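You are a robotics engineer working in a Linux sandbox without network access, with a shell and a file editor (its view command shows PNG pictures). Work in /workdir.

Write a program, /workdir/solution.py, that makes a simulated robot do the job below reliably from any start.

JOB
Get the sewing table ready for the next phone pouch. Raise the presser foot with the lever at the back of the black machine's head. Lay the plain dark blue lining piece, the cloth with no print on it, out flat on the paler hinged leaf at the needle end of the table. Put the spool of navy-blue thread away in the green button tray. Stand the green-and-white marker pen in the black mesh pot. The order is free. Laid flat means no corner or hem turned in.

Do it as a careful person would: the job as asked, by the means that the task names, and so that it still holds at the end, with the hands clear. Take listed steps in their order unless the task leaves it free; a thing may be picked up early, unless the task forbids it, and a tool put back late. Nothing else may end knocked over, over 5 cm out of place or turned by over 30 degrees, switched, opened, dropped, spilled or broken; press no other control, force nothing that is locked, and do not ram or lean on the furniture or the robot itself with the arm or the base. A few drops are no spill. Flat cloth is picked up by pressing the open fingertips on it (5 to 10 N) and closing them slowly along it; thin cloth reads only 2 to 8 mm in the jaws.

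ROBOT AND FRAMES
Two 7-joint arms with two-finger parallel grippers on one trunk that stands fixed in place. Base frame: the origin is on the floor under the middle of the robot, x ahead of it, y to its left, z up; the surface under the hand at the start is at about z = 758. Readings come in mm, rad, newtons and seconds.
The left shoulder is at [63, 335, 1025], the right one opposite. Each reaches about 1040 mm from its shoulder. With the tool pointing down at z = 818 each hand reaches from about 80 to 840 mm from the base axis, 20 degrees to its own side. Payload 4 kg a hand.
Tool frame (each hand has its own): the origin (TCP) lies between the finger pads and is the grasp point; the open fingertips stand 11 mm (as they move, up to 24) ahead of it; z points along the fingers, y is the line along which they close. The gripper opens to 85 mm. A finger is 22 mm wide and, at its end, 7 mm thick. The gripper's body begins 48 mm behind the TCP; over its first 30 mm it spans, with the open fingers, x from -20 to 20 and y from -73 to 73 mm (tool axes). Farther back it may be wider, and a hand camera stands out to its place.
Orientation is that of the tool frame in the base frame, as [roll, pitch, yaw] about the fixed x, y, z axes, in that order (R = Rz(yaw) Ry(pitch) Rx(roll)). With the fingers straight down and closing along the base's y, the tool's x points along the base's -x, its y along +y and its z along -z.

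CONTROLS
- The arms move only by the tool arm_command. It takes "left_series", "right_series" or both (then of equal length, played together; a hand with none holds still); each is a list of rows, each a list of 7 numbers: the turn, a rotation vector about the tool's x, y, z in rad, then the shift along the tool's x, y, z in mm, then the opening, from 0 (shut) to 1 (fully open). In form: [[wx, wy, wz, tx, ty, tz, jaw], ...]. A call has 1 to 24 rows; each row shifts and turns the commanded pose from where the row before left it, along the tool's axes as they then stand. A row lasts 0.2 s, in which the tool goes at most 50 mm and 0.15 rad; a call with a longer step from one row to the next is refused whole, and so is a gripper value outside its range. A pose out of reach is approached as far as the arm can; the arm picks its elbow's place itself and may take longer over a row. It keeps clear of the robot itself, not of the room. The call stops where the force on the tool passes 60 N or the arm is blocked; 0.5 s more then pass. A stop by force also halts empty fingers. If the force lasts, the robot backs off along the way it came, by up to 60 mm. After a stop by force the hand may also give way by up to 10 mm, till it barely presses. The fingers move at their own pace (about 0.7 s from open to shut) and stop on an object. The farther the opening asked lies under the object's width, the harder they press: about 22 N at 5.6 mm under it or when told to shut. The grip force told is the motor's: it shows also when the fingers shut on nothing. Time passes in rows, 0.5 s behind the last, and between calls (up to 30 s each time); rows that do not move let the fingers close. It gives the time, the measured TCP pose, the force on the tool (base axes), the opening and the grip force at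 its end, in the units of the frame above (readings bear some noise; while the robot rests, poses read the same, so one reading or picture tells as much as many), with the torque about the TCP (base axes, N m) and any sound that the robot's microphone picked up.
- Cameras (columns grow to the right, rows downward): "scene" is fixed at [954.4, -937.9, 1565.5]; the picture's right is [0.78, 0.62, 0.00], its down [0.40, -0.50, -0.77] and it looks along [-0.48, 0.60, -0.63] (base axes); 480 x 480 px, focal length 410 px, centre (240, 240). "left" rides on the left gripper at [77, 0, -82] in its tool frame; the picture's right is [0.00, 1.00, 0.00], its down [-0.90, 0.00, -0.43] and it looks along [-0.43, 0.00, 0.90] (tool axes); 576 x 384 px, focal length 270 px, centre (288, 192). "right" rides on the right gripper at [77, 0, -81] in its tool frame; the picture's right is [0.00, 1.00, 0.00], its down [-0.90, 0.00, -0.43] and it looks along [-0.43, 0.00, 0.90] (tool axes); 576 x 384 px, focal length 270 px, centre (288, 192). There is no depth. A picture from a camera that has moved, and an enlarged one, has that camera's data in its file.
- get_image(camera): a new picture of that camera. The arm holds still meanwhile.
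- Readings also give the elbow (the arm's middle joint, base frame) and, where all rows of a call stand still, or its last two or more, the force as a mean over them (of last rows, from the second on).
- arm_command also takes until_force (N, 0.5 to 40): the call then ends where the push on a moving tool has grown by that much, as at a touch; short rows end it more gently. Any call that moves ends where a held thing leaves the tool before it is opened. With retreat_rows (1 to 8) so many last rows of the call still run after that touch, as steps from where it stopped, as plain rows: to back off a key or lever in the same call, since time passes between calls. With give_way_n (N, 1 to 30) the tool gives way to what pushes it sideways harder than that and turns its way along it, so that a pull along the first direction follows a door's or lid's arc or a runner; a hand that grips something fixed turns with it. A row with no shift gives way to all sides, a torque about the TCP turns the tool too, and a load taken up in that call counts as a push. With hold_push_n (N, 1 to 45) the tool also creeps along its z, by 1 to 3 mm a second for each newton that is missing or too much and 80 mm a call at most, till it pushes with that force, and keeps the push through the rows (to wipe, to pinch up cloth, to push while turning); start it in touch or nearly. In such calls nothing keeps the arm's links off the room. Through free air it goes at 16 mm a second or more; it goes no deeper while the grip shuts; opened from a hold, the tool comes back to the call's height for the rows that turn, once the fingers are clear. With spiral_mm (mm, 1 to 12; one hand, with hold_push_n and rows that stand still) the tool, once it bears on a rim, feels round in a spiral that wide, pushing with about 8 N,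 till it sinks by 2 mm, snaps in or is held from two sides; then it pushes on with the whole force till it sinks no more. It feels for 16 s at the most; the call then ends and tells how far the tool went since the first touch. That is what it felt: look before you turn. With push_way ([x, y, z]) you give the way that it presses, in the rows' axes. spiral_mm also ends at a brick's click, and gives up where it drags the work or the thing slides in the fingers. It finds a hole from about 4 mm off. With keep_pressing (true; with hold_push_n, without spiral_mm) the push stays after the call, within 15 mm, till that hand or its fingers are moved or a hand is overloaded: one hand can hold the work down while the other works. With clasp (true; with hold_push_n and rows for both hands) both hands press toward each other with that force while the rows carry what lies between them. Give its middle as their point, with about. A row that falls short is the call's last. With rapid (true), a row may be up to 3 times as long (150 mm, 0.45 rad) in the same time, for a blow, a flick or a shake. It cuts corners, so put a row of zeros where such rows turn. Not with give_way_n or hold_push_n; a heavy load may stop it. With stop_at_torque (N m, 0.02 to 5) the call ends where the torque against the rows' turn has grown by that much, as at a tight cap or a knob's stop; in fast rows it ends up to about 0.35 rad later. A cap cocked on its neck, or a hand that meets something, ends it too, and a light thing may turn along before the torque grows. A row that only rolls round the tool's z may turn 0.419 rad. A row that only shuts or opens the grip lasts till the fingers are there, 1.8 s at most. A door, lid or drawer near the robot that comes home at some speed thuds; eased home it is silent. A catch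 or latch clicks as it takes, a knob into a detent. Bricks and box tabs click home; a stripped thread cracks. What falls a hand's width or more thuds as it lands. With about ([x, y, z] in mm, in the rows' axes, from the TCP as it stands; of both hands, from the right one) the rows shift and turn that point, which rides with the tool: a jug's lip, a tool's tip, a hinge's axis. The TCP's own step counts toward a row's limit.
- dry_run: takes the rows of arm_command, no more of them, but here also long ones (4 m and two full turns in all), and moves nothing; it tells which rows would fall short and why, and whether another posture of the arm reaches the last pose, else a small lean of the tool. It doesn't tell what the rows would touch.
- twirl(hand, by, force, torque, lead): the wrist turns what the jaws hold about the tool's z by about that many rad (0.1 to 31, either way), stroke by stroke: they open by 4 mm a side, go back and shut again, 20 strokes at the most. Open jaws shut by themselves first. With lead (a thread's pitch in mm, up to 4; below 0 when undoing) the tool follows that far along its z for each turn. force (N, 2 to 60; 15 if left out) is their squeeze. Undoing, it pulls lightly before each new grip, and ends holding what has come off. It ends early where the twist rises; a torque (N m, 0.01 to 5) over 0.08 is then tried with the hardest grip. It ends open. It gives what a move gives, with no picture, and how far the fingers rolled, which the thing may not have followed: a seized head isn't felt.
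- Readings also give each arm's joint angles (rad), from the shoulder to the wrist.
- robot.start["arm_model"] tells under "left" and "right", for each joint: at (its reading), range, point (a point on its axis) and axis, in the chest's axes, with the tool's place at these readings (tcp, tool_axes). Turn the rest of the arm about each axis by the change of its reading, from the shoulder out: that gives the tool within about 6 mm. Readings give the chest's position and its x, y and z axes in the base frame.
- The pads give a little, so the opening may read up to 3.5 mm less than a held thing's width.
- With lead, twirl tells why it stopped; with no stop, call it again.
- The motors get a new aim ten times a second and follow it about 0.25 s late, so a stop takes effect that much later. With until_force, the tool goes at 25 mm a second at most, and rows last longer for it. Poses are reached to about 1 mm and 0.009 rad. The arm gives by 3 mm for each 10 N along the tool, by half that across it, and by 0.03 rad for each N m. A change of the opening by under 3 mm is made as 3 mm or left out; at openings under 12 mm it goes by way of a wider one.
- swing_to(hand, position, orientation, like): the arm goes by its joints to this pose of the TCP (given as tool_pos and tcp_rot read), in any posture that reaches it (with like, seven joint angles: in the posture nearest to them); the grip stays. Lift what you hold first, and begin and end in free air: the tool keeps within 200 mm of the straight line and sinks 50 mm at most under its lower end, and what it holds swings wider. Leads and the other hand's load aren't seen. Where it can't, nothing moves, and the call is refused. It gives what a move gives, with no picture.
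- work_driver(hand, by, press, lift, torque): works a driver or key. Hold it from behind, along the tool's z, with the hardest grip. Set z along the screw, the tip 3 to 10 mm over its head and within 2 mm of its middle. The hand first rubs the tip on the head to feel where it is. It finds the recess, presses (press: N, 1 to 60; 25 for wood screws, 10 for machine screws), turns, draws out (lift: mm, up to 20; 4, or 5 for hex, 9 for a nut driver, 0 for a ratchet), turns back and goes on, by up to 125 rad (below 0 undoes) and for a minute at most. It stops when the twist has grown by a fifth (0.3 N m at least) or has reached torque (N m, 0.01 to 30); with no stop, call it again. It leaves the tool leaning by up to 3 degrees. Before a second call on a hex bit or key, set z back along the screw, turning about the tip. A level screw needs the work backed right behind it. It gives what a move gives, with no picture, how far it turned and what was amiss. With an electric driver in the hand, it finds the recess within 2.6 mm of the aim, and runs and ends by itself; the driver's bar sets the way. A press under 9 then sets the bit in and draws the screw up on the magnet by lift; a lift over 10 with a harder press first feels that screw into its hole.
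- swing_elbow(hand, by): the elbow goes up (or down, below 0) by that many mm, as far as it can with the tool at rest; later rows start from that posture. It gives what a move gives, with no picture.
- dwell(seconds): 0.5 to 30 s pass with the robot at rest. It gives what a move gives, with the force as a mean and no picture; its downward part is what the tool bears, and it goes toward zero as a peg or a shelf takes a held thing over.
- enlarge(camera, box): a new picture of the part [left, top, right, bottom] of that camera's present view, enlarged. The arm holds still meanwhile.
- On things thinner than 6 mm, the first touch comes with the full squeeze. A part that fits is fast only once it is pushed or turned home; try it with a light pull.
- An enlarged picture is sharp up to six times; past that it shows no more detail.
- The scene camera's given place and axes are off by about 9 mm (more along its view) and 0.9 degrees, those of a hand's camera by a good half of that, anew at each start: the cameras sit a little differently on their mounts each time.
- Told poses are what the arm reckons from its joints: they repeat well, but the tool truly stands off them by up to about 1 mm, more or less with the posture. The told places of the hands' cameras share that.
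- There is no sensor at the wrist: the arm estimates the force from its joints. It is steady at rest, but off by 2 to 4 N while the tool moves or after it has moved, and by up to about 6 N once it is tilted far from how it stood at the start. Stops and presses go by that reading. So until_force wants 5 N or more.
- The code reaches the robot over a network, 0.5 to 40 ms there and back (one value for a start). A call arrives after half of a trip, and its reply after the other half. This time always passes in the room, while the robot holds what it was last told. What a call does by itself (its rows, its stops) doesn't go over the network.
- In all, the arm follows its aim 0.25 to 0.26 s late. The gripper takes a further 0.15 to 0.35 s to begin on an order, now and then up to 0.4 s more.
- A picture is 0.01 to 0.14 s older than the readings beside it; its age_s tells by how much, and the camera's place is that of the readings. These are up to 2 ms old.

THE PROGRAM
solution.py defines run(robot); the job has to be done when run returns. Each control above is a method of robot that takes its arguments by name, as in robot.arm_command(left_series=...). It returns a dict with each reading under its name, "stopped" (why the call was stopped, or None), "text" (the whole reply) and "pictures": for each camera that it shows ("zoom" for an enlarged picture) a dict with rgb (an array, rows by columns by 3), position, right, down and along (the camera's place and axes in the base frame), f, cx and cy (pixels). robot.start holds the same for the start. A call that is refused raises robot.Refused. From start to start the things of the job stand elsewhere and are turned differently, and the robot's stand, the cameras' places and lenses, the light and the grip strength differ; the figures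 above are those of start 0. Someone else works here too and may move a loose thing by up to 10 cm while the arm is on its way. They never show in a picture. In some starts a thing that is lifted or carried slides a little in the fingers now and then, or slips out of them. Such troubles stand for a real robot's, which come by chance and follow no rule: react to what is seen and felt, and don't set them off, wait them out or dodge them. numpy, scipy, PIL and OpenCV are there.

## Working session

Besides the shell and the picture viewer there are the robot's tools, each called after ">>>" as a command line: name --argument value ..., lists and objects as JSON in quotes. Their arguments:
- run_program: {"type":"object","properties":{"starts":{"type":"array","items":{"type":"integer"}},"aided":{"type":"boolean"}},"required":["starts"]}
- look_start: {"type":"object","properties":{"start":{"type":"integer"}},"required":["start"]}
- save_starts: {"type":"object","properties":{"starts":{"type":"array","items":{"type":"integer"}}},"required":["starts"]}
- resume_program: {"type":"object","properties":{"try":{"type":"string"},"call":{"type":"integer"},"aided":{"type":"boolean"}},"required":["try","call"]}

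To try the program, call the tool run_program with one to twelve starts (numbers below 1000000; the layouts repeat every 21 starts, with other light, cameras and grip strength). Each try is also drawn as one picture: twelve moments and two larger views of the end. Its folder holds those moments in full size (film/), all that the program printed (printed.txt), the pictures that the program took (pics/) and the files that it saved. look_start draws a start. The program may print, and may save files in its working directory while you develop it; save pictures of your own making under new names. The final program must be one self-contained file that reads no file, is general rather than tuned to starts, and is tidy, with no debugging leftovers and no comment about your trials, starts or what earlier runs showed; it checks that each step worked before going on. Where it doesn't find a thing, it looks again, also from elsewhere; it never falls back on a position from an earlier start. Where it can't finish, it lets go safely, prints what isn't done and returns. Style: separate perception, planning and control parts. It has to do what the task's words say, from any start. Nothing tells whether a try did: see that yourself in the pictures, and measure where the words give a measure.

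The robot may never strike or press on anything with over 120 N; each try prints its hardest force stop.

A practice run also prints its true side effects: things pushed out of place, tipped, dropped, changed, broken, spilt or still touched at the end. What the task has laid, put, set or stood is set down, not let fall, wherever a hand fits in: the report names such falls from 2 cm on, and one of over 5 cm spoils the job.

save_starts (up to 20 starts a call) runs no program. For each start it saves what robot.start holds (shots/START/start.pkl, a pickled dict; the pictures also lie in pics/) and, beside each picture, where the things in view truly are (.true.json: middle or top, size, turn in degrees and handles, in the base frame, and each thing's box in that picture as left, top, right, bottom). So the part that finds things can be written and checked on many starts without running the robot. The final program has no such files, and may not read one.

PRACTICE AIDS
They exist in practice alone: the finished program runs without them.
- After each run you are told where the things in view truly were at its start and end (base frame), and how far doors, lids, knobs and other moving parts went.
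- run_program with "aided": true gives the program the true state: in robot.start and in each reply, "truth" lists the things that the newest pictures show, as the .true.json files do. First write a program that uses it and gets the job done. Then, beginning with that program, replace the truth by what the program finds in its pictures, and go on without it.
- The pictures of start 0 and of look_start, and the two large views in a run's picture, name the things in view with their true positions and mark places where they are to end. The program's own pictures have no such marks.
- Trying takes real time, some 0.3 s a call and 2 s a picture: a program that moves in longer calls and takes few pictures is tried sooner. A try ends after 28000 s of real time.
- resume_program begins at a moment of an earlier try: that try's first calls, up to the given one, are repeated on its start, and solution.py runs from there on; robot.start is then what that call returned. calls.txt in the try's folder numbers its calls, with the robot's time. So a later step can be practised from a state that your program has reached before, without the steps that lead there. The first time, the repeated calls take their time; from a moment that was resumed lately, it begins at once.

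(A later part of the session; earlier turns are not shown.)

```bash
cd /workdir && cat src/e_job.py; cat dev/spy.py
```

```text
# ======================================================================================
# The job
# ======================================================================================

# Pictures from above: the hand, the point looked at (x, y), and the hand's heading, tilt and roll.
SURVEY = (
    ("right", (680, -540), (-15, 30, 0)), ("right", (780, -250), (10, 35, 0)), ("right", (480, -200), (30, 40, 0)),
    ("right", (470, -250), (-90, 0, 0)), ("right", (510, -450), (0, 5, 0)),
    ("left", (470, 0), (-90, 0, 0)), ("left", (500, 0), (-30, 5, 0)), ("left", (470, -30), (-40, 40, 0)),
    ("left", (780, 60), (-20, 35, 0)),
)
WIDER_SURVEY = (
    ("left", (650, -60), (-40, 15, 0)), ("left", (900, 200), (-10, 50, 0)), ("left", (560, 300), (0, 20, 0)),
    ("right", (660, -130), (20, 15, 0)), ("right", (920, -150), (10, 50, 0)), ("right", (900, -560), (-15, 50, 0)),
    ("right", (450, -620), (-35, 20, 0)),
)
PARKED = {"left": Pose(np.array([380.0, 450.0, 1150.0]), facing(20, 10)),
          "right": Pose(np.array([380.0, -620.0, 1150.0]), facing(-35, 10))}
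HIGH = 1090.0               # a hand at this height is well clear of all that stands on the table
FINDERS = {"pen": find_pen, "spool": find_spool, "tray": find_tray, "pot": find_pot, "lining": find_lining}
# Where a loaded hand stands to see the holder past its fingers: ahead of and beside the place over it.
LOOKOUTS = {"tray": ((-35, 0), (-70, 60), (-70, -60), (0, 70), (0, -70), (-130, 0), (0, 0)),
            "pot": ((-120, 70), (-120, -70), (-50, 110), (-50, -110), (-180, 0), (0, 120), (0, -120), (-80, 0))}


class Workplace:
    """The two arms and what is known of the table; it looks and moves, but handles nothing."""

    def __init__(self, robot):
        self.start = robot.start
        self.arms = {hand: Arm(robot, hand) for hand in ("left", "right")}
        self.mounts, self.table_z = None, TABLE_Z
        self.machine, self.leaf = None, None
        self.seen = {}          # the newest sighting of each loose thing
        self.last_view = None

    # ---- looking ------------------------------------------------------------------------

    def survey(self):
        """Looks over the table from above, calibrates the hand cameras and finds everything."""
        shots = [(hand, self.start["pictures"][hand]) for hand in self.arms]
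        for plan in (SURVEY, WIDER_SURVEY):
            shots += [(arm.hand, arm.picture()) for arm in self.tour(plan)]
            self.mounts, self.table_z = calibrate(shots)
            views = [View(picture, MAX_OPENING, self.mounts[hand], self.table_z) for hand, picture in shots]
            overhead = Overhead(views, ("gold", "red wood", "pale wood"))
            self.machine = find_machine(overhead)
            if self.machine is None:
                continue
            self.leaf = find_leaf(overhead, self.machine)
            seat = place_in(self.machine, SPOOL_SEAT)
            for name, find in FINDERS.items():
                found = best_of(find(view, self.machine, seat) for view in views) if name == "spool" else None
                found = found or best_of(find(view, self.machine) for view in views)
                if found:
                    self.seen[name] = found
            if self.leaf and len(self.seen) == len(FINDERS):
                return
        if self.machine is None:
            raise Setback("the sewing machine is not to be found")

    def tour(self, plan):
        """Brings the hands to the planned places one by one and yields the arm that is there."""
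        for hand, xy, attitude in plan:
            arm = self.arms[hand]
            try:
                self.park(self.other(arm))
                self.go_high(arm, arm.chain.raised(viewpoint(at_height(xy, TABLE_Z), facing(*attitude), 460), HIGH))
            except Setback as setback:
                print(f"A picture is left out: {setback}.")
                continue
            yield arm

    def view(self, arm):
        """A new picture; if the hand holds the pen, also how the pen now sits in it."""
        self.last_view = view = View(arm.picture(), arm.width, self.mounts[arm.hand], self.table_z)
        if arm.load and arm.load.name == "pen":
            arm.load = arm.load._replace(rod=find_held_pen(view, arm.load.rod, arm.load.cap_ahead))
        if arm.load:
            view.hide(load_balls(arm.load))
        return view

    def views_of(self, place, distance=330):
        """Pictures of a place on the table from several sides."""
        for side in (0, 50, -50):
            for arm, tilt in itertools.product(self.by_nearness(place), (45, 25)):
                R = facing(heading_of(place - arm.chain.shoulder) + side, tilt)
                pose = arm.chain.raised(viewpoint(at_height(place, self.table_z), R, distance, row=130), 0)
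                pose = next((p for p in (pose, arm.chain.raised(pose, 1030))
                             if arm.planner(self.blocks()).allows([p], 25)), None)
                if pose:
                    self.bring(arm, pose)
                    yield self.view(arm)
                    break

    def spot(self, name, view, near=None):
        """Looks for a thing in one picture, near a place or anywhere. True if it is there."""
        found = FINDERS[name](view, self.machine, near)
        if found:
            self.seen[name] = found
        return found is not None

    def find(self, name):
        """Takes a fresh look for a thing: where it is expected, else all over the table."""
        expected = self.seen.pop(name, None)
        if expected and any(self.spot(name, view, expected.centre) for view in self.views_of(expected.centre)):
            return self.seen[name]
        if any(self.spot(name, self.view(arm)) for arm in self.tour(SURVEY + WIDER_SURVEY)):
            return self.seen[name]
        raise Setback(f"the {name} is not to be found")

    def known(self, name):
        """The newest sighting of a thing; a mere expectation is looked up first."""
        return self.seen[name] if name in self.seen and self.seen[name].score > 0 else self.find(name)

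    def expect(self, name, place):
        """Notes where a thing that has been moved should be looked for."""
        self.seen[name] = Sighting(at_height(place, self.table_z), UP, 0.0, 0.0)

    def is_in(self, name, holder):
        return name in self.seen and holder in self.seen and gap(self.seen[name].centre, self.seen[holder].centre) < 42

    # ---- moving -------------------------------------------------------------------------

    def other(self, arm):
        return self.arms["left" if arm.hand == "right" else "right"]

    def by_nearness(self, place):
        return sorted(self.arms.values(), key=lambda arm: gap(arm.chain.shoulder, place))

    def blocks(self, *left_out):
        """What the arms have to keep clear of."""
        z, frame = self.table_z, self.machine
        blocks = {"deck": ROBOT_DECK, "table": post((0, 0), 3000, z),
                  "pin": post(place_in(frame, SPOOL_SEAT), SPOOL_RADIUS, z + SPOOL_SEAT[2] + SPOOL_LENGTH)}
        for i, (middle, half, bottom, top) in enumerate(MACHINE_BLOCKS):
            blocks[i] = Block(Pose(place_in(frame, at_height(middle, 0)), frame.R), half, 0, z + bottom, z + top)
        if "pot" in self.seen:
            blocks["pot"] = post(self.seen["pot"].centre, POT_RADIUS, z + POT_HEIGHT)
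        if self.is_in("pen", "pot"):
            blocks["pen"] = post(self.seen["pot"].centre, POT_RADIUS + 10, z + POT_FLOOR + PEN_LENGTH)
        if "tray" in self.seen:
            height = BUTTON_HEIGHT + SPOOL_LENGTH if self.is_in("spool", "tray") else TRAY_HEIGHT
            blocks["tray"] = post(self.seen["tray"].centre, 0.62 * TRAY_SIDE, z + height)
        return [block for name, block in blocks.items() if name not in left_out]

    def go_high(self, arm, pose):
        """Brings an arm to a pose high over the table."""
        if arm.pose.p[2] < HIGH - 10:
            arm.travel(arm.chain.raised(arm.pose, HIGH), self.blocks())
        arm.swing(pose)

    def park(self, arm):
        if not arm.is_at(PARKED[arm.hand]):
            self.go_high(arm, PARKED[arm.hand])

    def bring(self, arm, pose):
        """Brings an arm to a pose, with the other one out of its way."""
        self.park(self.other(arm))
        arm.travel(pose, self.blocks())


class Job(Workplace):
    """The four steps, each with its check."""

    def __init__(self, robot):
        super().__init__(robot)
        self.foot_up = False
        self.tucked = None      # where the lining was last seen turned in

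    # ---- the presser foot ---------------------------------------------------------------

    def raise_foot(self):
        """Pinches the lever and leads it up along its arc; a second pinch tells that it stays there."""
        arm = self.arms["left"]
        for angle in (0, 28, 56, LEVER_SWING):
            grip = lever_pose(self.machine, angle)
            arm.set_jaws(40)
            self.bring(arm, backed(grip, 60))
            pinched = not arm.feel(grip, force=8) and abs(arm.set_jaws(0, rows=5) - LEVER_WIDTH) < 5
            if pinched:
                arm.go(*[lever_pose(self.machine, a) for a in np.linspace(angle, LEVER_SWING, 13)[1:]], step=8)
                arm.set_jaws(26, rows=3)
                self.foot_up = abs(arm.set_jaws(0, rows=4) - LEVER_WIDTH) < 5
            arm.let_go(40)
            arm.go(backed(arm.pose, 60), step=12)
            if pinched:
                return
        raise Setback("the lever was not between the fingers")

    def foot_is_up(self):
        return self.foot_up

    # ---- picking up and setting down ----------------------------------------------------

    def close_in(self, name, choose, height):
        """Hovers over the chosen grip till a look from there confirms it."""
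        confirmed = False
        for _ in range(6):
            thing = self.known(name)
            arm, grip = choose(thing)
            hover = shifted(grip.pose, height * UP)
            if abs(arm.opening - grip.opening) > 3:
                arm.set_jaws(grip.opening)
            if confirmed and arm.is_at(hover, 12, 0.25):
                arm.go(hover)
                return arm, grip
            self.bring(arm, hover)
            confirmed = self.spot(name, self.view(arm), thing.centre)
            if not confirmed:
                self.seen[name] = thing._replace(score=0.0)
        raise Setback(f"the {name} could not be pinned down")

    def pick(self, arm, grip, widths):
        """Goes down to the grip, closes the fingers and lifts. The thing's width has to lie in the range."""
        arm.go(shifted(grip.pose, 25 * UP), step=15)
        if grip.on_table:
            arm.feel(shifted(grip.pose, -16 * UP), step=3)
            stretch = tip_drop(grip.pose.R, widths[0]) - tip_drop(grip.pose.R, grip.opening)
            free = arm.pose.p[2] + stretch < grip.pose.p[2] + 5
            arm.go(shifted(arm.pose, (3 + stretch) * UP))
        else:
            free = not arm.feel(grip.pose, force=7)
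        self.expect(grip.load.name, place_in(grip.pose, grip.load.rod.centre))
        if not free or not widths[0] < arm.set_jaws(0, rows=6) < widths[1]:
            arm.let_go(grip.opening)
            arm.go(shifted(arm.pose, 70 * UP), step=15)
            raise Setback(f"the grip on the {grip.load.name} missed")
        arm.load = grip.load
        arm.go(shifted(arm.pose, 60 * UP), step=8)

    def set_down(self, arm, holder, plan, height):
        """Carries the load over the holder and lowers it till it touches the holder's floor.

        plan(arm, load) gives the pose in which the load rests there.
        """
        misses, touches = 0, 0
        for _ in range(10):
            before, setting = self.seen[holder].centre, plan(arm, arm.load)
            if setting is None:
                raise Setback(f"the {holder} is out of reach")
            heading = turn(UP, heading_of(setting.R[:, 2]))
            lookouts = [shifted(setting, heading @ at_height(xy, height)) for xy in LOOKOUTS[holder]]
            lookouts = [pose for pose in lookouts if arm.planner(self.blocks()).allows([pose], 12)]
            if misses >= len(lookouts):
                self.expect(holder, before)
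                raise Setback(f"the {holder} is not in view")
            self.bring(arm, lookouts[misses])
            if not self.spot(holder, self.view(arm), before):
                misses += 1
                continue
            misses, place, setting = 0, self.seen[holder].centre, plan(arm, arm.load)
            if setting is None or gap(place, before) > 25:
                continue
            over = shifted(setting, height * UP)
            self.bring(arm, over)
            if arm.feel(shifted(setting, -18 * UP)) and arm.pose.p[2] < setting.p[2] + 16:
                touches += 1
                found = FINDERS[holder](self.view(arm), self.machine, place)
                if gap(found.centre, place) < 20 if found else touches > 1:
                    self.expect(arm.load.name, place)
                    return
            arm.go(over, step=15)
        raise Setback(f"the floor of the {holder} was not reached")

    def put_aside(self, arm):
        """Sets a load that cannot be delivered down on a free part of the table, the way it was taken."""
        load = arm.load
        planner = Planner(arm.chain, self.blocks("table"), arm.width + 14, load)
        standing = abs((load.taken @ load.rod.axis)[2]) > 0.7
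        height = PEN_RADIUS if load.name == "pen" else SPOOL_LENGTH / 2 if standing else SPOOL_RADIUS
        for x, y in itertools.product((140, 240, 330), (-280, -150, 0, 120)):
            target = place_in(self.machine, (x, y, height))
            for pose in settings(arm.chain, load.taken, load.rod.centre, target):
                if planner.allows([pose, shifted(pose, 50 * UP)], 25):
                    self.bring(arm, shifted(pose, 50 * UP))
                    arm.feel(shifted(pose, -20 * UP))
                    arm.let_go(arm.width + 14)
                    self.expect(load.name, target)
                    return arm.go(shifted(arm.pose, 70 * UP), step=12)
        raise Setback(f"there is no free place for the {load.name}")

    # ---- the spool ----------------------------------------------------------------------

    def tray_setting(self, arm, load, leans=(0, 8, -8, 16, -16, 25)):
        standing = abs((load.taken @ load.rod.axis)[2]) > 0.7
        height = BUTTON_HEIGHT + (SPOOL_LENGTH / 2 if standing else SPOOL_RADIUS)
        target = at_height(self.seen["tray"].centre, self.table_z + height)
        planner = Planner(arm.chain, self.blocks("tray", "table"), 44, load)
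        poses = settings(arm.chain, load.taken, load.rod.centre, target, leans)
        return next((pose for pose in poses if planner.allows([pose, shifted(pose, 60 * UP)], 15)), None)

    def choose_spool_grip(self, spool):
        """An arm and a grip with which the spool can also be set down in the tray, if possible with reach to spare."""
        arms = self.by_nearness(self.seen["tray"].centre)
        for (spare, leans), tilt, arm in itertools.product(((50, [0]), (0, [0]), (0, [12, 24])),
                                                           (30, 38, 45, 52, 20, 10, 58), arms):
            for grip in spool_grips(spool, arm.chain, tilt, self.table_z):
                planner = Planner(arm.chain, self.blocks("pin"), grip.opening)
                if planner.allows([grip.pose, shifted(grip.pose, 60 * UP)], 3):
                    setting = self.tray_setting(arm, grip.load, leans)
                    if setting and arm.chain.stretch(setting) < WRIST_REACH - spare:
                        return arm, grip
                    break
        raise Setback("no grip fits both the spool and the tray")

    def put_spool_away(self):
        self.known("tray")
        arm, grip = self.close_in("spool", self.choose_spool_grip, 60)
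        self.pick(arm, grip, (21, 47))
        self.set_down(arm, "tray", self.tray_setting, 60)
        arm.let_go(arm.width + 13)
        arm.go(shifted(arm.pose, 70 * UP), step=12)

    def spool_is_away(self):
        place = self.find("tray").centre
        if not self.spot("spool", self.last_view, place):
            self.find("spool")
        return self.is_in("spool", "tray")

    # ---- the pen ------------------------------------------------------------------------

    def pot_setting(self, arm, load):
        depth = (POT_HEIGHT - POT_FLOOR) / 2
        target = at_height(self.seen["pot"].centre, self.table_z + POT_FLOOR + depth)
        point = load.rod.centre + (PEN_LENGTH / 2 - depth) * load.rod.axis
        planner = Planner(arm.chain, self.blocks("pot", "pen", "table"), 36, load)
        poses = settings(arm.chain, hanging(load.rod.axis), point, target, (0, -10, 10, -18))
        return next((pose for pose in poses if planner.allows([pose, shifted(pose, 125 * UP)], 20)), None)

    def choose_pen_grip(self, pen):
        """An arm and a grip with which the pen can also be stood in the pot."""
        arms = self.by_nearness((pen.centre + self.seen["pot"].centre) / 2)
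        for grip, arm in itertools.product(pen_grips(pen, self.table_z), arms):
            planner = Planner(arm.chain, self.blocks(), grip.opening)
            if planner.allows([grip.pose, shifted(grip.pose, 80 * UP)], 3) and self.pot_setting(arm, grip.load):
                return arm, grip
        raise Setback("no grip fits both the pen and the pot")

    def stand_pen(self):
        self.known("pot")
        arm, grip = self.close_in("pen", self.choose_pen_grip, 80)
        self.pick(arm, grip, (12, 24))
        self.view(arm)
        self.set_down(arm, "pot", self.pot_setting, 125)
        arm.let_go(35)
        arm.go(backed(arm.pose, 80), step=12)

    def pen_stands(self):
        pot = self.find("pot")
        for view in itertools.chain([self.last_view], itertools.islice(self.views_of(pot.centre), 1, None)):
            if shows_pen_in_pot(view, pot):
                self.expect("pen", pot.centre)
                return True
        return False

    # ---- the lining ---------------------------------------------------------------------

    def lining_shift(self, lining):
        """The slide that brings the lining to the leaf or, once there, draws it away from a tucked-in part."""
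        shift = at_height(self.leaf.centre - lining.centre, 0)
        if np.linalg.norm(shift) < 30 and self.tucked is not None:
            return 25 * level(heading_of(lining.centre - self.tucked))
        return shift

    def choose_press(self, lining):
        """An arm and the pose in which its open fingertips press on the lining to slide it."""
        shift = self.lining_shift(lining)
        spot = sliding_spot(lining, level(heading_of(shift)), 70)
        for tilt, arm, side in itertools.product((25, 35, 15, 45), self.by_nearness(spot), (0, 180, 30, -30, 150, -150)):
            R = facing(heading_of(-shift) + side, tilt)
            press = Pose(spot - tip_ahead(70) * R[:, 2] + 11 * R[:, 0], R)
            course = [press, shifted(press, 80 * UP), shifted(press, shift / 2), shifted(press, shift)]
            if Planner(arm.chain, self.blocks("table"), 70).allows(course, 10):
                return arm, Grip(press, 70, True, None)
        raise Setback("the lining cannot be reached")

    def lay_lining(self):
        """Presses lightly on the lining's leading edge and slides it over, so that it stays flat."""
        if self.leaf is None:
            raise Setback("the leaf is not to be found")
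        arm, press = self.close_in("lining", self.choose_press, 80)
        lining = self.seen["lining"]
        shift = self.lining_shift(lining)
        arm.go(shifted(press.pose, 20 * UP), step=15)
        if arm.feel(shifted(press.pose, -14 * UP), step=3) and arm.pose.p[2] < press.pose.p[2] + 8:
            self.expect("lining", lining.centre + shift)
            arm.move([shifted(arm.pose, shift)], step=8, hold_push_n=5, push_way=(arm.pose.R.T @ -UP).tolist())
        arm.go(shifted(arm.pose, 70 * UP), step=10)

    def lining_is_laid(self):
        lining = self.find("lining")
        bare = bare_spots(self.last_view, lining)
        self.tucked = bare.mean(axis=0) if len(bare) > 2 else None
        return self.leaf is not None and gap(lining.centre, self.leaf.centre) < 30 and self.tucked is None

    # ---- seeing a step through ----------------------------------------------------------

    def attempt(self, action):
        """Runs an action or a check. After a setback it frees and clears the hands and gives False."""
        try:
            return action()
        except Setback as setback:
            print(f"Setback: {setback}.")
            if isinstance(setback, Dropped):
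                self.expect(setback.name, setback.place)
        for arm in self.arms.values():
            self.clear(arm)
        return False

    def clear(self, arm):
        """Empties a hand safely and parks it."""
        for _ in range(3):
            try:
                if arm.load:
                    self.put_aside(arm)
                elif arm.opening < 30:
                    arm.let_go(40)
                return self.park(arm)
            except Dropped as drop:
                self.expect(drop.name, drop.place)
            except Setback:
                try:
                    arm.feel(shifted(backed(arm.pose, 30), 30 * UP), force=10)
                except Setback as setback:
                    print(f"Setback: {setback}.")

    def see_through(self, action, check, tries=4):
        for _ in range(tries):
            self.attempt(action)
            if self.attempt(check):
                return True
        return False


def run(robot):
    job = Job(robot)
    try:
        job.survey()
    except Setback as setback:
        print(f"Nothing is done: {setback}.")
        return
    steps = {
        "raise the presser foot": (job.raise_foot, job.foot_is_up),
        "put the spool in the tray": (job.put_spool_away, job.spool_is_away),
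        "stand the pen in the pot": (job.stand_pen, job.pen_stands),
        "lay the lining flat on the leaf": (job.lay_lining, job.lining_is_laid),
    }
    for action, check in steps.values():
        job.see_through(action, check)
    undone = [name for name, (action, check) in steps.items()
              if not job.attempt(check) and not job.see_through(action, check, tries=2)]
    for arm in job.arms.values():
        job.clear(arm)
    print("Not done: " + "; ".join(undone) + "." if undone else "The table is ready.")

import pickle, sys, traceback, time
TRUE={}
SHORT={'marker pen':'pen','navy thread spool':'spool','button tray':'tray','pen pot':'pot','quilted lining piece':'cloth'}
class Spy:
    def __init__(s,robot):
        s.r=robot;s.start=robot.start;s.Refused=robot.Refused;s.log=open('log.txt','w');s.n=0;s.pics=[];s.last=robot.start;s.old={};s.note(robot.start)
        s.state=[]
    def note(s,rep):
        out=''
        for t in rep.get('truth',[]) or []:
            TRUE[t['name']]=t
            if t['name'] in SHORT:
                v=(tuple(int(x) for x in t['centre']),t.get('tilt'),t.get('yaw'))
                o=s.old.get(t['name'])
                if o is None or np.abs(np.subtract(o[0],v[0])).max()>1 or abs((o[1] or 0)-(v[1] or 0))>2: out+=f" |{SHORT[t['name']]} {v}";s.old[t['name']]=v
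        return out
    def __getattr__(s,name):
        f=getattr(s.r,name)
        def g(**k):
            s.n+=1
            fr=sys._getframe(1);st=[]
            while fr:
                if fr.f_code.co_name not in('command','move','run','_run','<module>','g','<genexpr>'): st.append(fr.f_code.co_name)
                if fr.f_code.co_name=='_run' or fr.f_code.co_name=='run': break
                fr=fr.f_back
            tag='/'.join(st[::-1])
            try: rep=f(**k)
            except Exception as e:
                print(s.n,name,tag,'REFUSED',e,file=s.log,flush=True);raise
            ch=s.note(rep)
            h='left' if ('left_series' in k or k.get('hand')=='left' or k.get('camera')=='left') else 'right'
            if 'clock' in rep and h+'_tool_pos' in rep:
                s.last=rep;r=lambda key,d=0:np.round(rep[h+'_'+key],d).tolist()
                snd=[l for l in rep['text'].split('\n') if 'sound' in l.lower() or 'heard' in l.lower()]
                print(s.n,tag,h[0],'t%.0f'%rep['clock'],[int(x) for x in r('tool_pos')],'F',[int(x) for x in r('wrist_force')],'w',r('width',1),'q',r('joint angles',1),(rep['stopped'] or '')[:90],*snd,ch,file=s.log,flush=True)
                s.state.append((s.n,h,rep[h+'_tool_pos'],rep[h+'_tcp_rot'],rep[h+'_width'],{k:dict(v) for k,v in TRUE.items() if k in SHORT}))
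            elif name=='dry_run':
                if 'fall short' in rep['text']: print(s.n,tag,rep['text'][:300],file=s.log,flush=True)
            else:
                print(s.n,tag,name,ch,file=s.log,flush=True)
                if name=='get_image': s.pics.append(dict(n=s.n,hand=h,tag=tag,width=s.last[h+'_width'],truth={k:dict(v) for k,v in TRUE.items()}))
            return rep
        return g
_run=run
def run(robot):
    global print
    s=Spy(robot);t=time.process_time()
    try: _run(s)
    except Exception: print(traceback.format_exc()[-900:])
    print('cpu',time.process_time()-t,file=s.log,flush=True)
    pickle.dump(dict(pics=s.pics,state=s.state,start={k:v for k,v in robot.start.items() if k!='pictures'}),open('meta.pkl','wb'))
```

```bash
cd /workdir && cat runs/011_start7/printed.txt; cut -c1-260 runs/011_start7/log.txt | sed -n 1,400p | grep -n "" | sed -n 60,175p | cut -d: -f2-
```

```text
Setback: the pen slipped out of the fingers.
Setback: no clear route for the right arm.
The table is ready.
67 see_through/attempt/stand_pen/view/picture get_image 
69 see_through/attempt/stand_pen/set_down/bring/travel/go r t144 [573, -379, 956] F [-2, 1, -1] w 0.0 q [-1.0, 0.5, -0.7, 2.0, -0.8, 0.4, 1.0] stopped in row 16 (right hand): the held thing left the tool; the commanded pose is now th  |pen ((636, -371, 767), 1
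70 see_through/attempt/clear/let_go/set_jaws r t147 [573, -379, 956] F [-2, 1, -1] w 40.0 q [-1.0, 0.5, -0.7, 2.0, -0.8, 0.4, 1.0]  
72 see_through/attempt/clear/park/go_high/travel/go r t148 [573, -378, 1090] F [-1, 1, -1] w 40.0 q [-1.0, 0.2, -0.6, 1.8, -0.7, 0.8, 0.7]  
73 see_through/attempt/clear/park/go_high/swing r t151 [380, -620, 1150] F [0, 1, 0] w 40.0 q [-0.8, 0.2, -0.0, 1.4, -0.0, 1.4, 0.1]  
75 see_through/attempt/pen_stands/find/views_of/bring/travel/go r t154 [500, -250, 1030] F [-1, -1, 0] w 40.0 q [-0.4, -0.0, -0.5, 2.3, -0.2, 0.1, 0.2]  
76 see_through/attempt/pen_stands/find/views_of/view/picture get_image 
78 see_through/attempt/pen_stands/views_of/bring/travel/go r t155 [498, -248, 1029] F [0, -2, 0] w 40.0 q [-0.4, -0.0, -0.5, 2.3, -0.2, 0.1, 0.2]  
79 see_through/attempt/pen_stands/views_of/view/picture get_image 
81 see_through/attempt/pen_stands/views_of/bring/travel/go r t159 [582, -369, 926] F [-1, 2, 0] w 40.0 q [-1.1, 0.9, -0.9, 1.7, -0.2, 0.7, 1.6]  
82 see_through/attempt/pen_stands/views_of/view/picture get_image 
83 see_through/attempt/lay_lining/close_in/set_jaws r t160 [582, -369, 927] F [0, 1, 0] w 69.9 q [-1.1, 0.9, -0.9, 1.7, -0.2, 0.7, 1.6]  
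85 see_through/attempt/lay_lining/close_in/bring/travel/go r t162 [764, -581, 861] F [-2, 1, 1] w 69.9 q [-0.5, 1.0, -0.2, 1.0, -0.1, 0.8, 0.6]  
86 see_through/attempt/lay_lining/close_in/view/picture get_image 
87 see_through/attempt/lay_lining/close_in/go r t163 [765, -581, 860] F [-2, 1, 2] w 69.9 q [-0.5, 1.0, -0.2, 1.0, -0.1, 0.8, 0.6]  
88 see_through/attempt/lay_lining/go r t164 [765, -581, 801] F [-2, 1, 1] w 69.9 q [-0.5, 1.0, -0.2, 1.1, -0.1, 0.7, 0.6]  
89 see_through/attempt/lay_lining/feel r t167 [765, -581, 780] F [0, -1, 3] w 69.9 q [-0.5, 1.1, -0.2, 1.1, -0.1, 0.6, 0.6] stopped in row 9 (right hand): the force on the tool changed by as much as was asked; the  
90 see_through/attempt/lay_lining r t172 [591, -594, 779] F [2, 1, 4] w 69.9 q [-0.8, 0.8, -0.3, 1.7, -0.1, 0.3, 0.8]   |cloth ((666, -588, 759), None, None)
91 see_through/attempt/lay_lining r t176 [454, -604, 779] F [1, 2, 4] w 69.9 q [-1.2, 0.8, -0.5, 2.0, -0.0, 0.1, 1.0]   |cloth ((529, -598, 759), None, None)
92 see_through/attempt/lay_lining/go r t178 [453, -603, 848] F [-1, 0, 0] w 69.9 q [-1.2, 0.6, -0.6, 2.0, -0.1, 0.3, 0.9]  
94 see_through/attempt/lining_is_laid/find/views_of/bring/travel/go r t181 [377, -511, 1030] F [-1, -2, 0] w 69.9 q [-1.8, -0.5, -0.8, 2.4, -1.3, 0.7, 1.4]  
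95 see_through/attempt/lining_is_laid/find/views_of/view/picture get_image 
97 attempt/spool_is_away/find/views_of/bring/park/go_high/travel/go r t182 [376, -511, 1090] F [-1, 0, 1] w 69.9 q [-1.8, -0.6, -0.6, 2.3, -1.1, 0.9, 1.1]  
98 attempt/spool_is_away/find/views_of/bring/park/go_high/swing r t186 [380, -620, 1150] F [-2, 2, 1] w 69.9 q [-0.7, 0.2, 0.0, 1.4, -0.0, 1.4, 0.2]  
100 attempt/spool_is_away/find/views_of/bring/travel/go l t189 [622, 98, 1030] F [0, 1, -1] w 39.2 q [0.2, 0.3, -0.2, 1.8, 0.3, 0.2, -0.3]  
101 attempt/spool_is_away/find/views_of/view/picture get_image 
103 attempt/pen_stands/find/views_of/bring/park/go_high/travel/go l t190 [622, 99, 1090] F [-1, -1, -3] w 39.2 q [0.1, 0.3, -0.3, 1.7, 0.2, 0.4, -0.2]  
104 attempt/pen_stands/find/views_of/bring/park/go_high/swing l t194 [380, 450, 1150] F [-1, -1, -2] w 39.2 q [-0.3, -0.1, 0.0, 1.6, 0.0, 1.4, 0.0]  
106 attempt/pen_stands/find/views_of/bring/travel/go r t196 [497, -250, 1029] F [-1, 0, 0] w 69.9 q [-0.3, -0.0, -0.5, 2.3, -0.2, 0.1, 0.2]  
107 attempt/pen_stands/find/views_of/view/picture get_image 
109 attempt/pen_stands/views_of/bring/travel/go r t197 [498, -249, 1029] F [-1, 0, 1] w 69.9 q [-0.3, -0.0, -0.4, 2.3, -0.3, 0.1, 0.3]  
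110 attempt/pen_stands/views_of/view/picture get_image 
112 attempt/pen_stands/views_of/bring/travel/go r t202 [583, -368, 926] F [-1, 1, 0] w 69.9 q [-1.0, 0.8, -0.9, 1.7, -0.2, 0.7, 1.6]  
113 attempt/pen_stands/views_of/view/picture get_image 
115 attempt/pen_stands/views_of/bring/travel/go r t208 [536, -106, 1030] F [-1, -1, 2] w 69.9 q [1.6, 1.0, 1.6, 1.6, -0.4, 1.0, -0.9]  
116 attempt/pen_stands/views_of/view/picture get_image 
118 see_through/attempt/stand_pen/close_in/known/find/views_of/bring/travel/go r t212 [498, -250, 1029] F [0, 2, 0] w 69.9 q [1.6, -0.2, 1.2, 2.3, 1.3, 0.3, -1.2]  
119 see_through/attempt/stand_pen/close_in/known/find/views_of/view/picture get_image 
120 see_through/attempt/stand_pen/close_in/set_jaws r t214 [498, -249, 1030] F [-1, 0, 0] w 62.9 q [1.6, -0.2, 1.2, 2.3, 1.3, 0.3, -1.2]  
122 see_through/attempt/stand_pen/close_in/bring/travel/go r t218 [570, -312, 1010] F [-1, 0, 1] w 62.9 q [2.3, -0.5, 1.7, 2.1, 1.4, 0.9, 0.7]  
123 see_through/attempt/stand_pen/close_in/bring/travel/go r t221 [594, -342, 868] F [-1, 0, 2] w 62.9 q [2.4, -0.9, 2.0, 2.0, 1.6, 0.9, 1.5]  
124 see_through/attempt/stand_pen/close_in/view/picture get_image 
125 see_through/attempt/stand_pen/close_in/go r t222 [590, -344, 868] F [0, -1, 1] w 62.9 q [2.4, -0.9, 1.9, 2.1, 1.6, 0.9, 1.5]  
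126 see_through/attempt/stand_pen/pick/go r t223 [590, -344, 813] F [0, 1, 1] w 62.9 q [2.4, -1.0, 2.0, 2.1, 1.8, 0.9, 1.4]  
127 see_through/attempt/stand_pen/pick/feel r t227 [590, -343, 779] F [-1, 1, 2] w 62.9 q [2.5, -1.1, 2.1, 2.1, 2.0, 0.9, 1.3] stopped in row 14 (right hand): the force on the tool changed by as much as was asked; the 
128 see_through/attempt/stand_pen/pick/go r t227 [589, -343, 787] F [0, 0, 0] w 62.9 q [2.5, -1.0, 2.1, 2.1, 1.9, 0.9, 1.3]  
129 see_through/attempt/stand_pen/pick/set_jaws r t230 [589, -343, 788] F [0, 0, 0] w 20.7 q [2.5, -1.0, 2.1, 2.1, 1.9, 0.9, 1.3]   |pen ((644, -354, 767), 10, 170.0)
130 see_through/attempt/stand_pen/pick/go r t232 [590, -344, 848] F [-1, -1, -1] w 20.4 q [2.4, -0.9, 2.0, 2.1, 1.7, 0.9, 1.5]   |pen ((645, -357, 827), 11, 167.0)
131 see_through/attempt/stand_pen/view/picture get_image 
133 see_through/attempt/stand_pen/set_down/bring/travel/go r t237 [609, -361, 1003] F [-1, 2, -2] w 20.4 q [1.8, -1.1, 1.7, 2.0, 0.6, 0.3, 0.6]   |pen ((626, -349, 948), 90, 147.0)
134 see_through/attempt/stand_pen/set_down/view/picture get_image 
136 see_through/attempt/stand_pen/set_down/bring/travel/go r t240 [655, -230, 1025] F [1, 1, 1] w 20.4 q [2.1, -0.8, 1.8, 1.9, 0.5, 0.1, 0.4]   |pen ((669, -220, 969), 87, 46.0)
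137 see_through/attempt/stand_pen/set_down/feel r t245 [656, -230, 938] F [-1, 1, 1] w 20.4 q [2.3, -0.9, 2.1, 2.0, 0.6, -0.1, 0.4]   |pen ((670, -219, 883), 87, 45.0)
138 see_through/attempt/stand_pen/set_down/feel r t248 [656, -229, 885] F [-2, 1, 1] w 20.4 q [2.3, -1.0, 2.2, 2.0, 0.6, -0.2, 0.5] stopped in row 14 (right hand): the force on the tool changed by as much as was asked; the  |pen ((671, -219, 830), 87, 55.0)
139 see_through/attempt/stand_pen/set_down/view/picture get_image 
140 see_through/attempt/stand_pen/let_go/set_jaws r t251 [656, -230, 885] F [-1, 1, 0] w 35.1 q [2.3, -1.0, 2.2, 2.0, 0.6, -0.2, 0.5]   |pen ((669, -223, 830), 90, -5.0)
141 see_through/attempt/stand_pen/go r t253 [605, -274, 929] F [1, 2, -1] w 35.1 q [2.0, -0.9, 2.0, 2.1, 0.6, -0.1, 0.5]  
143 see_through/attempt/pen_stands/find/views_of/bring/travel/go r t259 [497, -251, 1029] F [0, 0, -1] w 35.1 q [1.8, -0.4, 1.2, 2.3, -1.7, -0.5, 1.8]  
144 see_through/attempt/pen_stands/find/views_of/view/picture get_image 
146 attempt/clear/park/go_high/travel/go r t260 [496, -251, 1090] F [0, 1, -2] w 35.1 q [1.7, -0.5, 1.0, 2.2, -2.0, -0.8, 2.0]  
147 attempt/clear/park/go_high/swing r t268 [379, -621, 1150] F [0, 1, 1] w 35.1 q [-0.7, 0.2, 0.1, 1.4, -0.0, 1.4, 0.2]  
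148 see_through/attempt/lay_lining/close_in/known/find/tour/go_high/swing r t271 [553, -505, 1097] F [-2, -1, 0] w 35.1 q [-0.4, 0.2, -0.0, 1.7, -0.1, 0.8, 0.1]  
149 see_through/attempt/lay_lining/close_in/known/find/view/picture get_image 
150 see_through/attempt/lay_lining/close_in/known/find/tour/go_high/swing r t273 [622, -278, 1090] F [-1, 1, 1] w 35.1 q [0.0, 0.2, -0.0, 1.7, -0.1, 0.7, 0.2]  
151 see_through/attempt/lay_lining/close_in/known/find/view/picture get_image 
152 see_through/attempt/lay_lining/close_in/known/find/tour/go_high/swing r t277 [316, -295, 1090] F [-1, 0, -1] w 35.1 q [-0.7, -0.5, 0.0, 2.3, -0.7, 1.2, 1.4]  
153 see_through/attempt/lay_lining/close_in/known/find/view/picture get_image 
154 see_through/attempt/lay_lining/close_in/set_jaws r t278 [316, -295, 1090] F [-1, 0, -1] w 70.3 q [-0.7, -0.5, 0.0, 2.3, -0.7, 1.2, 1.4]  
156 see_through/attempt/lay_lining/close_in/bring/travel/go r t282 [531, -644, 861] F [-2, 2, 0] w 70.3 q [-0.7, 1.0, 0.2, 0.9, -0.4, 1.6, 2.5]  
157 see_through/attempt/lay_lining/close_in/view/picture get_image 
159 see_through/attempt/lay_lining/close_in/bring/travel/go r t284 [504, -627, 861] F [0, 1, -1] w 70.3 q [-0.7, 0.8, 0.3, 1.5, -0.7, 1.1, 2.1]  
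160 see_through/attempt/lay_lining/close_in/view/picture get_image 
161 see_through/attempt/lay_lining/close_in/go r t285 [505, -630, 860] F [0, 2, 0] w 70.3 q [-0.7, 0.8, 0.2, 1.4, -0.6, 1.2, 2.2]  
162 see_through/attempt/lay_lining/go r t286 [506, -630, 800] F [-1, 2, 2] w 70.3 q [-0.7, 0.9, 0.2, 1.5, -0.7, 1.1, 2.2]  
163 see_through/attempt/lay_lining/feel r t289 [506, -630, 779] F [-1, 1, 2] w 70.3 q [-0.7, 0.9, 0.2, 1.5, -0.7, 1.0, 2.3] stopped in row 11 (right hand): the force on the tool changed by as much as was asked; the 
164 see_through/attempt/lay_lining r t289 [506, -631, 778] F [-1, 3, 3] w 70.3 q [-0.7, 0.9, 0.2, 1.5, -0.7, 1.0, 2.3]  
165 see_through/attempt/lay_lining/go r t291 [505, -632, 848] F [0, 1, -1] w 70.3 q [-0.7, 0.8, 0.2, 1.4, -0.6, 1.1, 2.2]  
167 see_through/attempt/lining_is_laid/find/views_of/bring/travel/go r t295 [377, -512, 1030] F [0, -1, -1] w 70.3 q [-1.0, -0.3, -0.3, 2.4, -0.8, 0.2, 0.8]  
168 see_through/attempt/lining_is_laid/find/views_of/view/picture get_image 
170 clear/park/go_high/travel/go r t296 [377, -513, 1090] F [-1, 1, 0] w 69.9 q [-1.2, -0.4, -0.4, 2.3, -0.6, 0.5, 0.7]  
171 clear/park/go_high/swing r t299 [380, -620, 1150] F [0, 1, 1] w 70.3 q [-0.8, 0.2, -0.0, 1.4, -0.0, 1.4, 0.1]  
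cpu 12.458775286
```

```bash
cd /workdir && ls runs/011_start7/pics | grep png | tr '\n' ' '; cat dev/mont.py; cat dev/data.py; cat dev/ev.py; cat dev/trouble.py
```

```text
000_left.png 000_right.png 000_scene.png 005_right.png 007_right.png 010_right.png 013_right.png 016_right.png 020_left.png 022_left.png 025_left.png 027_left.png 049_left.png 059_left.png 063_left.png 069_left.png 078_right.png 086_right.png 096_right.png 100_right.png 103_right.png 107_right.png 118_right.png 125_left.png 132_right.png 135_right.png 138_right.png 142_right.png 145_right.png 151_right.png 158_right.png 162_right.png 167_right.png 173_right.png 179_right.png 181_right.png 183_right.png 187_right.png 191_right.png 199_right.png import sys,glob,cv2,numpy as np,os
def mont(files,out,cols=3,W=576,H=384):
    ims=[]
    for f in files:
        im=cv2.imread(f);s=min(W/im.shape[1],H/im.shape[0]);im=cv2.resize(im,None,fx=s,fy=s,interpolation=cv2.INTER_AREA if s<1 else cv2.INTER_CUBIC)
        c=np.zeros((H,W,3),np.uint8);c[:im.shape[0],:im.shape[1]]=im[:H,:W]
        cv2.putText(c,'/'.join(f.split('/')[-3::2]),(4,16),0,0.5,(0,255,255),1);ims.append(c)
    while len(ims)%cols: ims.append(np.zeros((H,W,3),np.uint8))
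    cv2.imwrite(out,np.vstack([np.hstack(ims[i:i+cols]) for i in range(0,len(ims),cols)]))
if __name__=='__main__':
    a=sys.argv[1:];cols=3
    if a[0].startswith('-c'): cols=int(a.pop(0)[2:])
    mont(a,'/workdir/dev/m.png',cols)
import pickle,json,glob,numpy as np,cv2,sys
sys.path.insert(0,'/workdir')
np.set_printoptions(precision=2,suppress=True,linewidth=200)
def pic(f):
    j=json.load(open(f[:-4]+'.json'));p={k:np.array(j[k]) if isinstance(j[k],list) else j[k] for k in j}
    p['rgb']=cv2.cvtColor(cv2.imread(f),cv2.COLOR_BGR2RGB);return p
def run(d):
    m=pickle.load(open(d+'/meta.pkl','rb'));fs=[f for f in sorted(glob.glob(d+'/pics/*.png')) if '000_' not in f]
    T0={t['name']:t for t in m['start'].get('truth',[]) or []}
    out=[dict(n=0,hand=h,tag='survey',width=85.,truth=T0,pic=pic(f'{d}/pics/000_{h}.png'),file=f'{d}/pics/000_{h}.png') for h in('left','right')]
    assert len(fs)==len(m['pics']),(len(fs),len(m['pics']))
    for f,e in zip(fs,m['pics']): out.append(dict(e,pic=pic(f),file=f))
    return out
def save(name,rgb): cv2.imwrite(name,cv2.cvtColor(np.ascontiguousarray(rgb),cv2.COLOR_RGB2BGR))
def sheet(ims,cols,name='/workdir/dev/m.png'):
    H=max(i.shape[0] for i in ims);W=max(i.shape[1] for i in ims);o=np.zeros((H*((len(ims)+cols-1)//cols),W*cols,3),np.uint8)
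    for k,i in enumerate(ims):
        if i.ndim==2: i=np.dstack([i]*3)
        o[k//cols*H:k//cols*H+i.shape[0],k%cols*W:k%cols*W+i.shape[1]]=i
    save(name,o)
import sys,time,os; sys.path.insert(0,'/workdir/dev')
from data import *
exec('\n'.join(open('/workdir/src/'+f).read() for f in('a_head.py','b1.py','b2.py','c_plan.py')).replace('fit.score < LEAST(least)','fit.score < 0.05').replace('fit.score < least','fit.score < 0.05').replace('return values.mean(axis=1).max() >','return values.mean(axis=1).max() #'))
LEAST=lambda x:x
D={}
def add(k,*v): D.setdefault(k,[]).append(v)
def vis(v,P): return v.sample(v.clear,np.array(P,float)[None])[1].mean()
NM=dict(lining='quilted lining piece',tray='button tray',pot='pen pot',pen='marker pen',spool='navy thread spool')
want=sys.argv[1].split(',');ML=[];PP=[[],[]]
for d in sys.argv[2:]:
    R=run(d)
    if not os.path.exists(d+'/cal.pkl'): pickle.dump(calibrate([(e['hand'],e['pic']) for e in R[:11]]),open(d+'/cal.pkl','wb'))
    m,z=pickle.load(open(d+'/cal.pkl','rb'));V=[View(e['pic'],e['width'],m[e['hand']],z) for e in R]
    M=np.array(R[-1]['truth']['table leaf top']['top'])+[-30,550,0];mc=Pose(at_height(M,z),np.eye(3));id=d.split('start')[-1]
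    if 'machine' in want:
        o=Overhead(V[:11],('gold','red wood','pale wood'));q=find_machine(o);lf=find_leaf(o,q)
        ML.append([*(q.p-M),heading_of(q.R[:,0]),agreement(o,BED_GOLD+BED_EDGES,np.array([[*place_in(q,BED_MEDAL)[:2],heading_of(q.R[:,0])]]))[0],*(lf.centre-M-[30,-550,0])[:2],lf.score])
    for e,v in zip(R,V):
        T=e['truth'];tag=e['tag'].replace('/view/picture','').replace('/picture','');tid=id+'/%d'%e['n']
        if 'held' in want and 10<e['width']<20 and 'pen' in tag:
            t=T['marker pen'];c=v.tool.R.T@(t['centre']-v.tool.p);ex=Rod(np.array([-30,0,41.]),np.array([-.866,0,.5]));h=find_held_pen(v,ex,True)
            if h is ex or np.linalg.norm(h.centre-c)>5 or abs(h.axis[2]-.5)>.04: print(tid,c,h.centre,round(np.degrees(np.arcsin(h.axis[2]))-30,1),h is ex)
        if 'inpot' in want and 'pen pot' in T and e['width']>30:
            c=at_height(T['pen pot']['centre'],z)
            if vis(v,c+rings((30,),120,8))>.9 and np.linalg.norm(c-v.eye)<600: PP[int(T['marker pen']['centre'][2]>800)].append((round(float(shows_pen_in_pot(v,Sighting(c,0,0,0))),2),tid))
        for k,n in NM.items():
            if n not in T or k not in want: continue
            c=np.array(T[n]['centre']);held=e['width']<32 and np.linalg.norm(c-v.tool.p)<70
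            if held: continue
            there=c[2]<780 if k=='pen' else True
            f=eval('find_'+k);inview=vis(v,c+rings((30,),0,8))
            if e['n']==0 or 'survey' in tag or 'search' in tag:
                s=f(v,mc);kk=k+' global';want_seen=inview>.9 and np.linalg.norm(c-v.eye)<600
            elif inview>.3 and np.linalg.norm(c-v.eye)<420:
                s=f(v,mc,c+[4,-3,0]);kk=k+' near '+((tag+'/-').split('/')[1] if k in tag or (k,tag[:5]) in(('tray','put_s'),('pot','stand')) else 'other');want_seen=True
            else: continue
            add(kk,-1 if s is None else s.score,999 if s is None or not there else np.linalg.norm((s.centre-c)*[1,1,k=='spool']),there and want_seen,tid,None if s is None else (s.centre-c)[:2],0 if s is None else s.in_sight)
if ML: print('machine x y z yaw score leaf',np.min(ML,0),np.mean(ML,0),np.max(ML,0),sep='\n')
if 'inpot' in want: print('not in pot',sorted(PP[0])[-4:],'in pot',sorted(PP[1])[:6],len(PP[1]))
for k,L in sorted(D.items()):
    ok=[l for l in L if l[1]<12];bad=sorted([l for l in L if l[1]>=12 and l[0]>0],key=lambda l:-l[0]);miss=[l for l in L if l[2] and l[1]>=12]
    print(k,'n',len(ok),*(('score',np.percentile([l[0] for l in ok],[0,10,50]),'err',np.percentile([l[1] for l in ok],[50,100]).round(1),'bias',np.mean([l[4] for l in ok],0).round(1)) if ok else ()),'miss',len(miss),[l[3] for l in miss[:2]],'false',*[f'{l[0]:.2f}:{int(l[1])}@{l[3]}' for l in bad[:3]])
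import pickle,sys,glob,numpy as np
from scipy.spatial.transform import Rotation as Rot
for d in sys.argv[1:]:
    m=pickle.load(open(d+'/meta.pkl','rb'));S=m['state'];out=[]
    for a,b in zip(S,S[1:]):
        for k in b[5]:
            if k not in a[5]: continue
            ca,cb=np.array(a[5][k]['centre']),np.array(b[5][k]['centre'])
            near=a[1]==b[1] and np.linalg.norm(ca-a[2])<(110 if 'lin' in k else 70) and (a[4]<33 or 'lin' in k) and k in('marker pen','navy thread spool','quilted lining piece')
            if near and 'lin' not in k:
                la,lb=[Rot.from_euler('xyz',s[3]).inv().apply(c-s[2]) for s,c in((a,ca),(b,cb))]
                if np.linalg.norm(la-lb)>2.5: out.append(f"#{b[0]} {k.split()[-1]} in hand {la.round()}->{lb.round()} at {np.round(b[2])} tilt {b[5][k]['tilt']} w {b[4]}")
            elif not near and np.linalg.norm(ca-cb)>4: out.append(f"#{b[0]} {k} moved {ca}->{cb} tcp {np.round(a[2])}->{np.round(b[2])}")
    print(d.split('/')[-1],*out,sep='\n   ' if out else ' ')
```

```bash
cd /workdir/runs/011_start7/pics && python3 /workdir/dev/mont.py -c2 $PWD/096_right.png $PWD/100_right.png $PWD/103_right.png $PWD/181_right.png
```

```text
(no output)
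```

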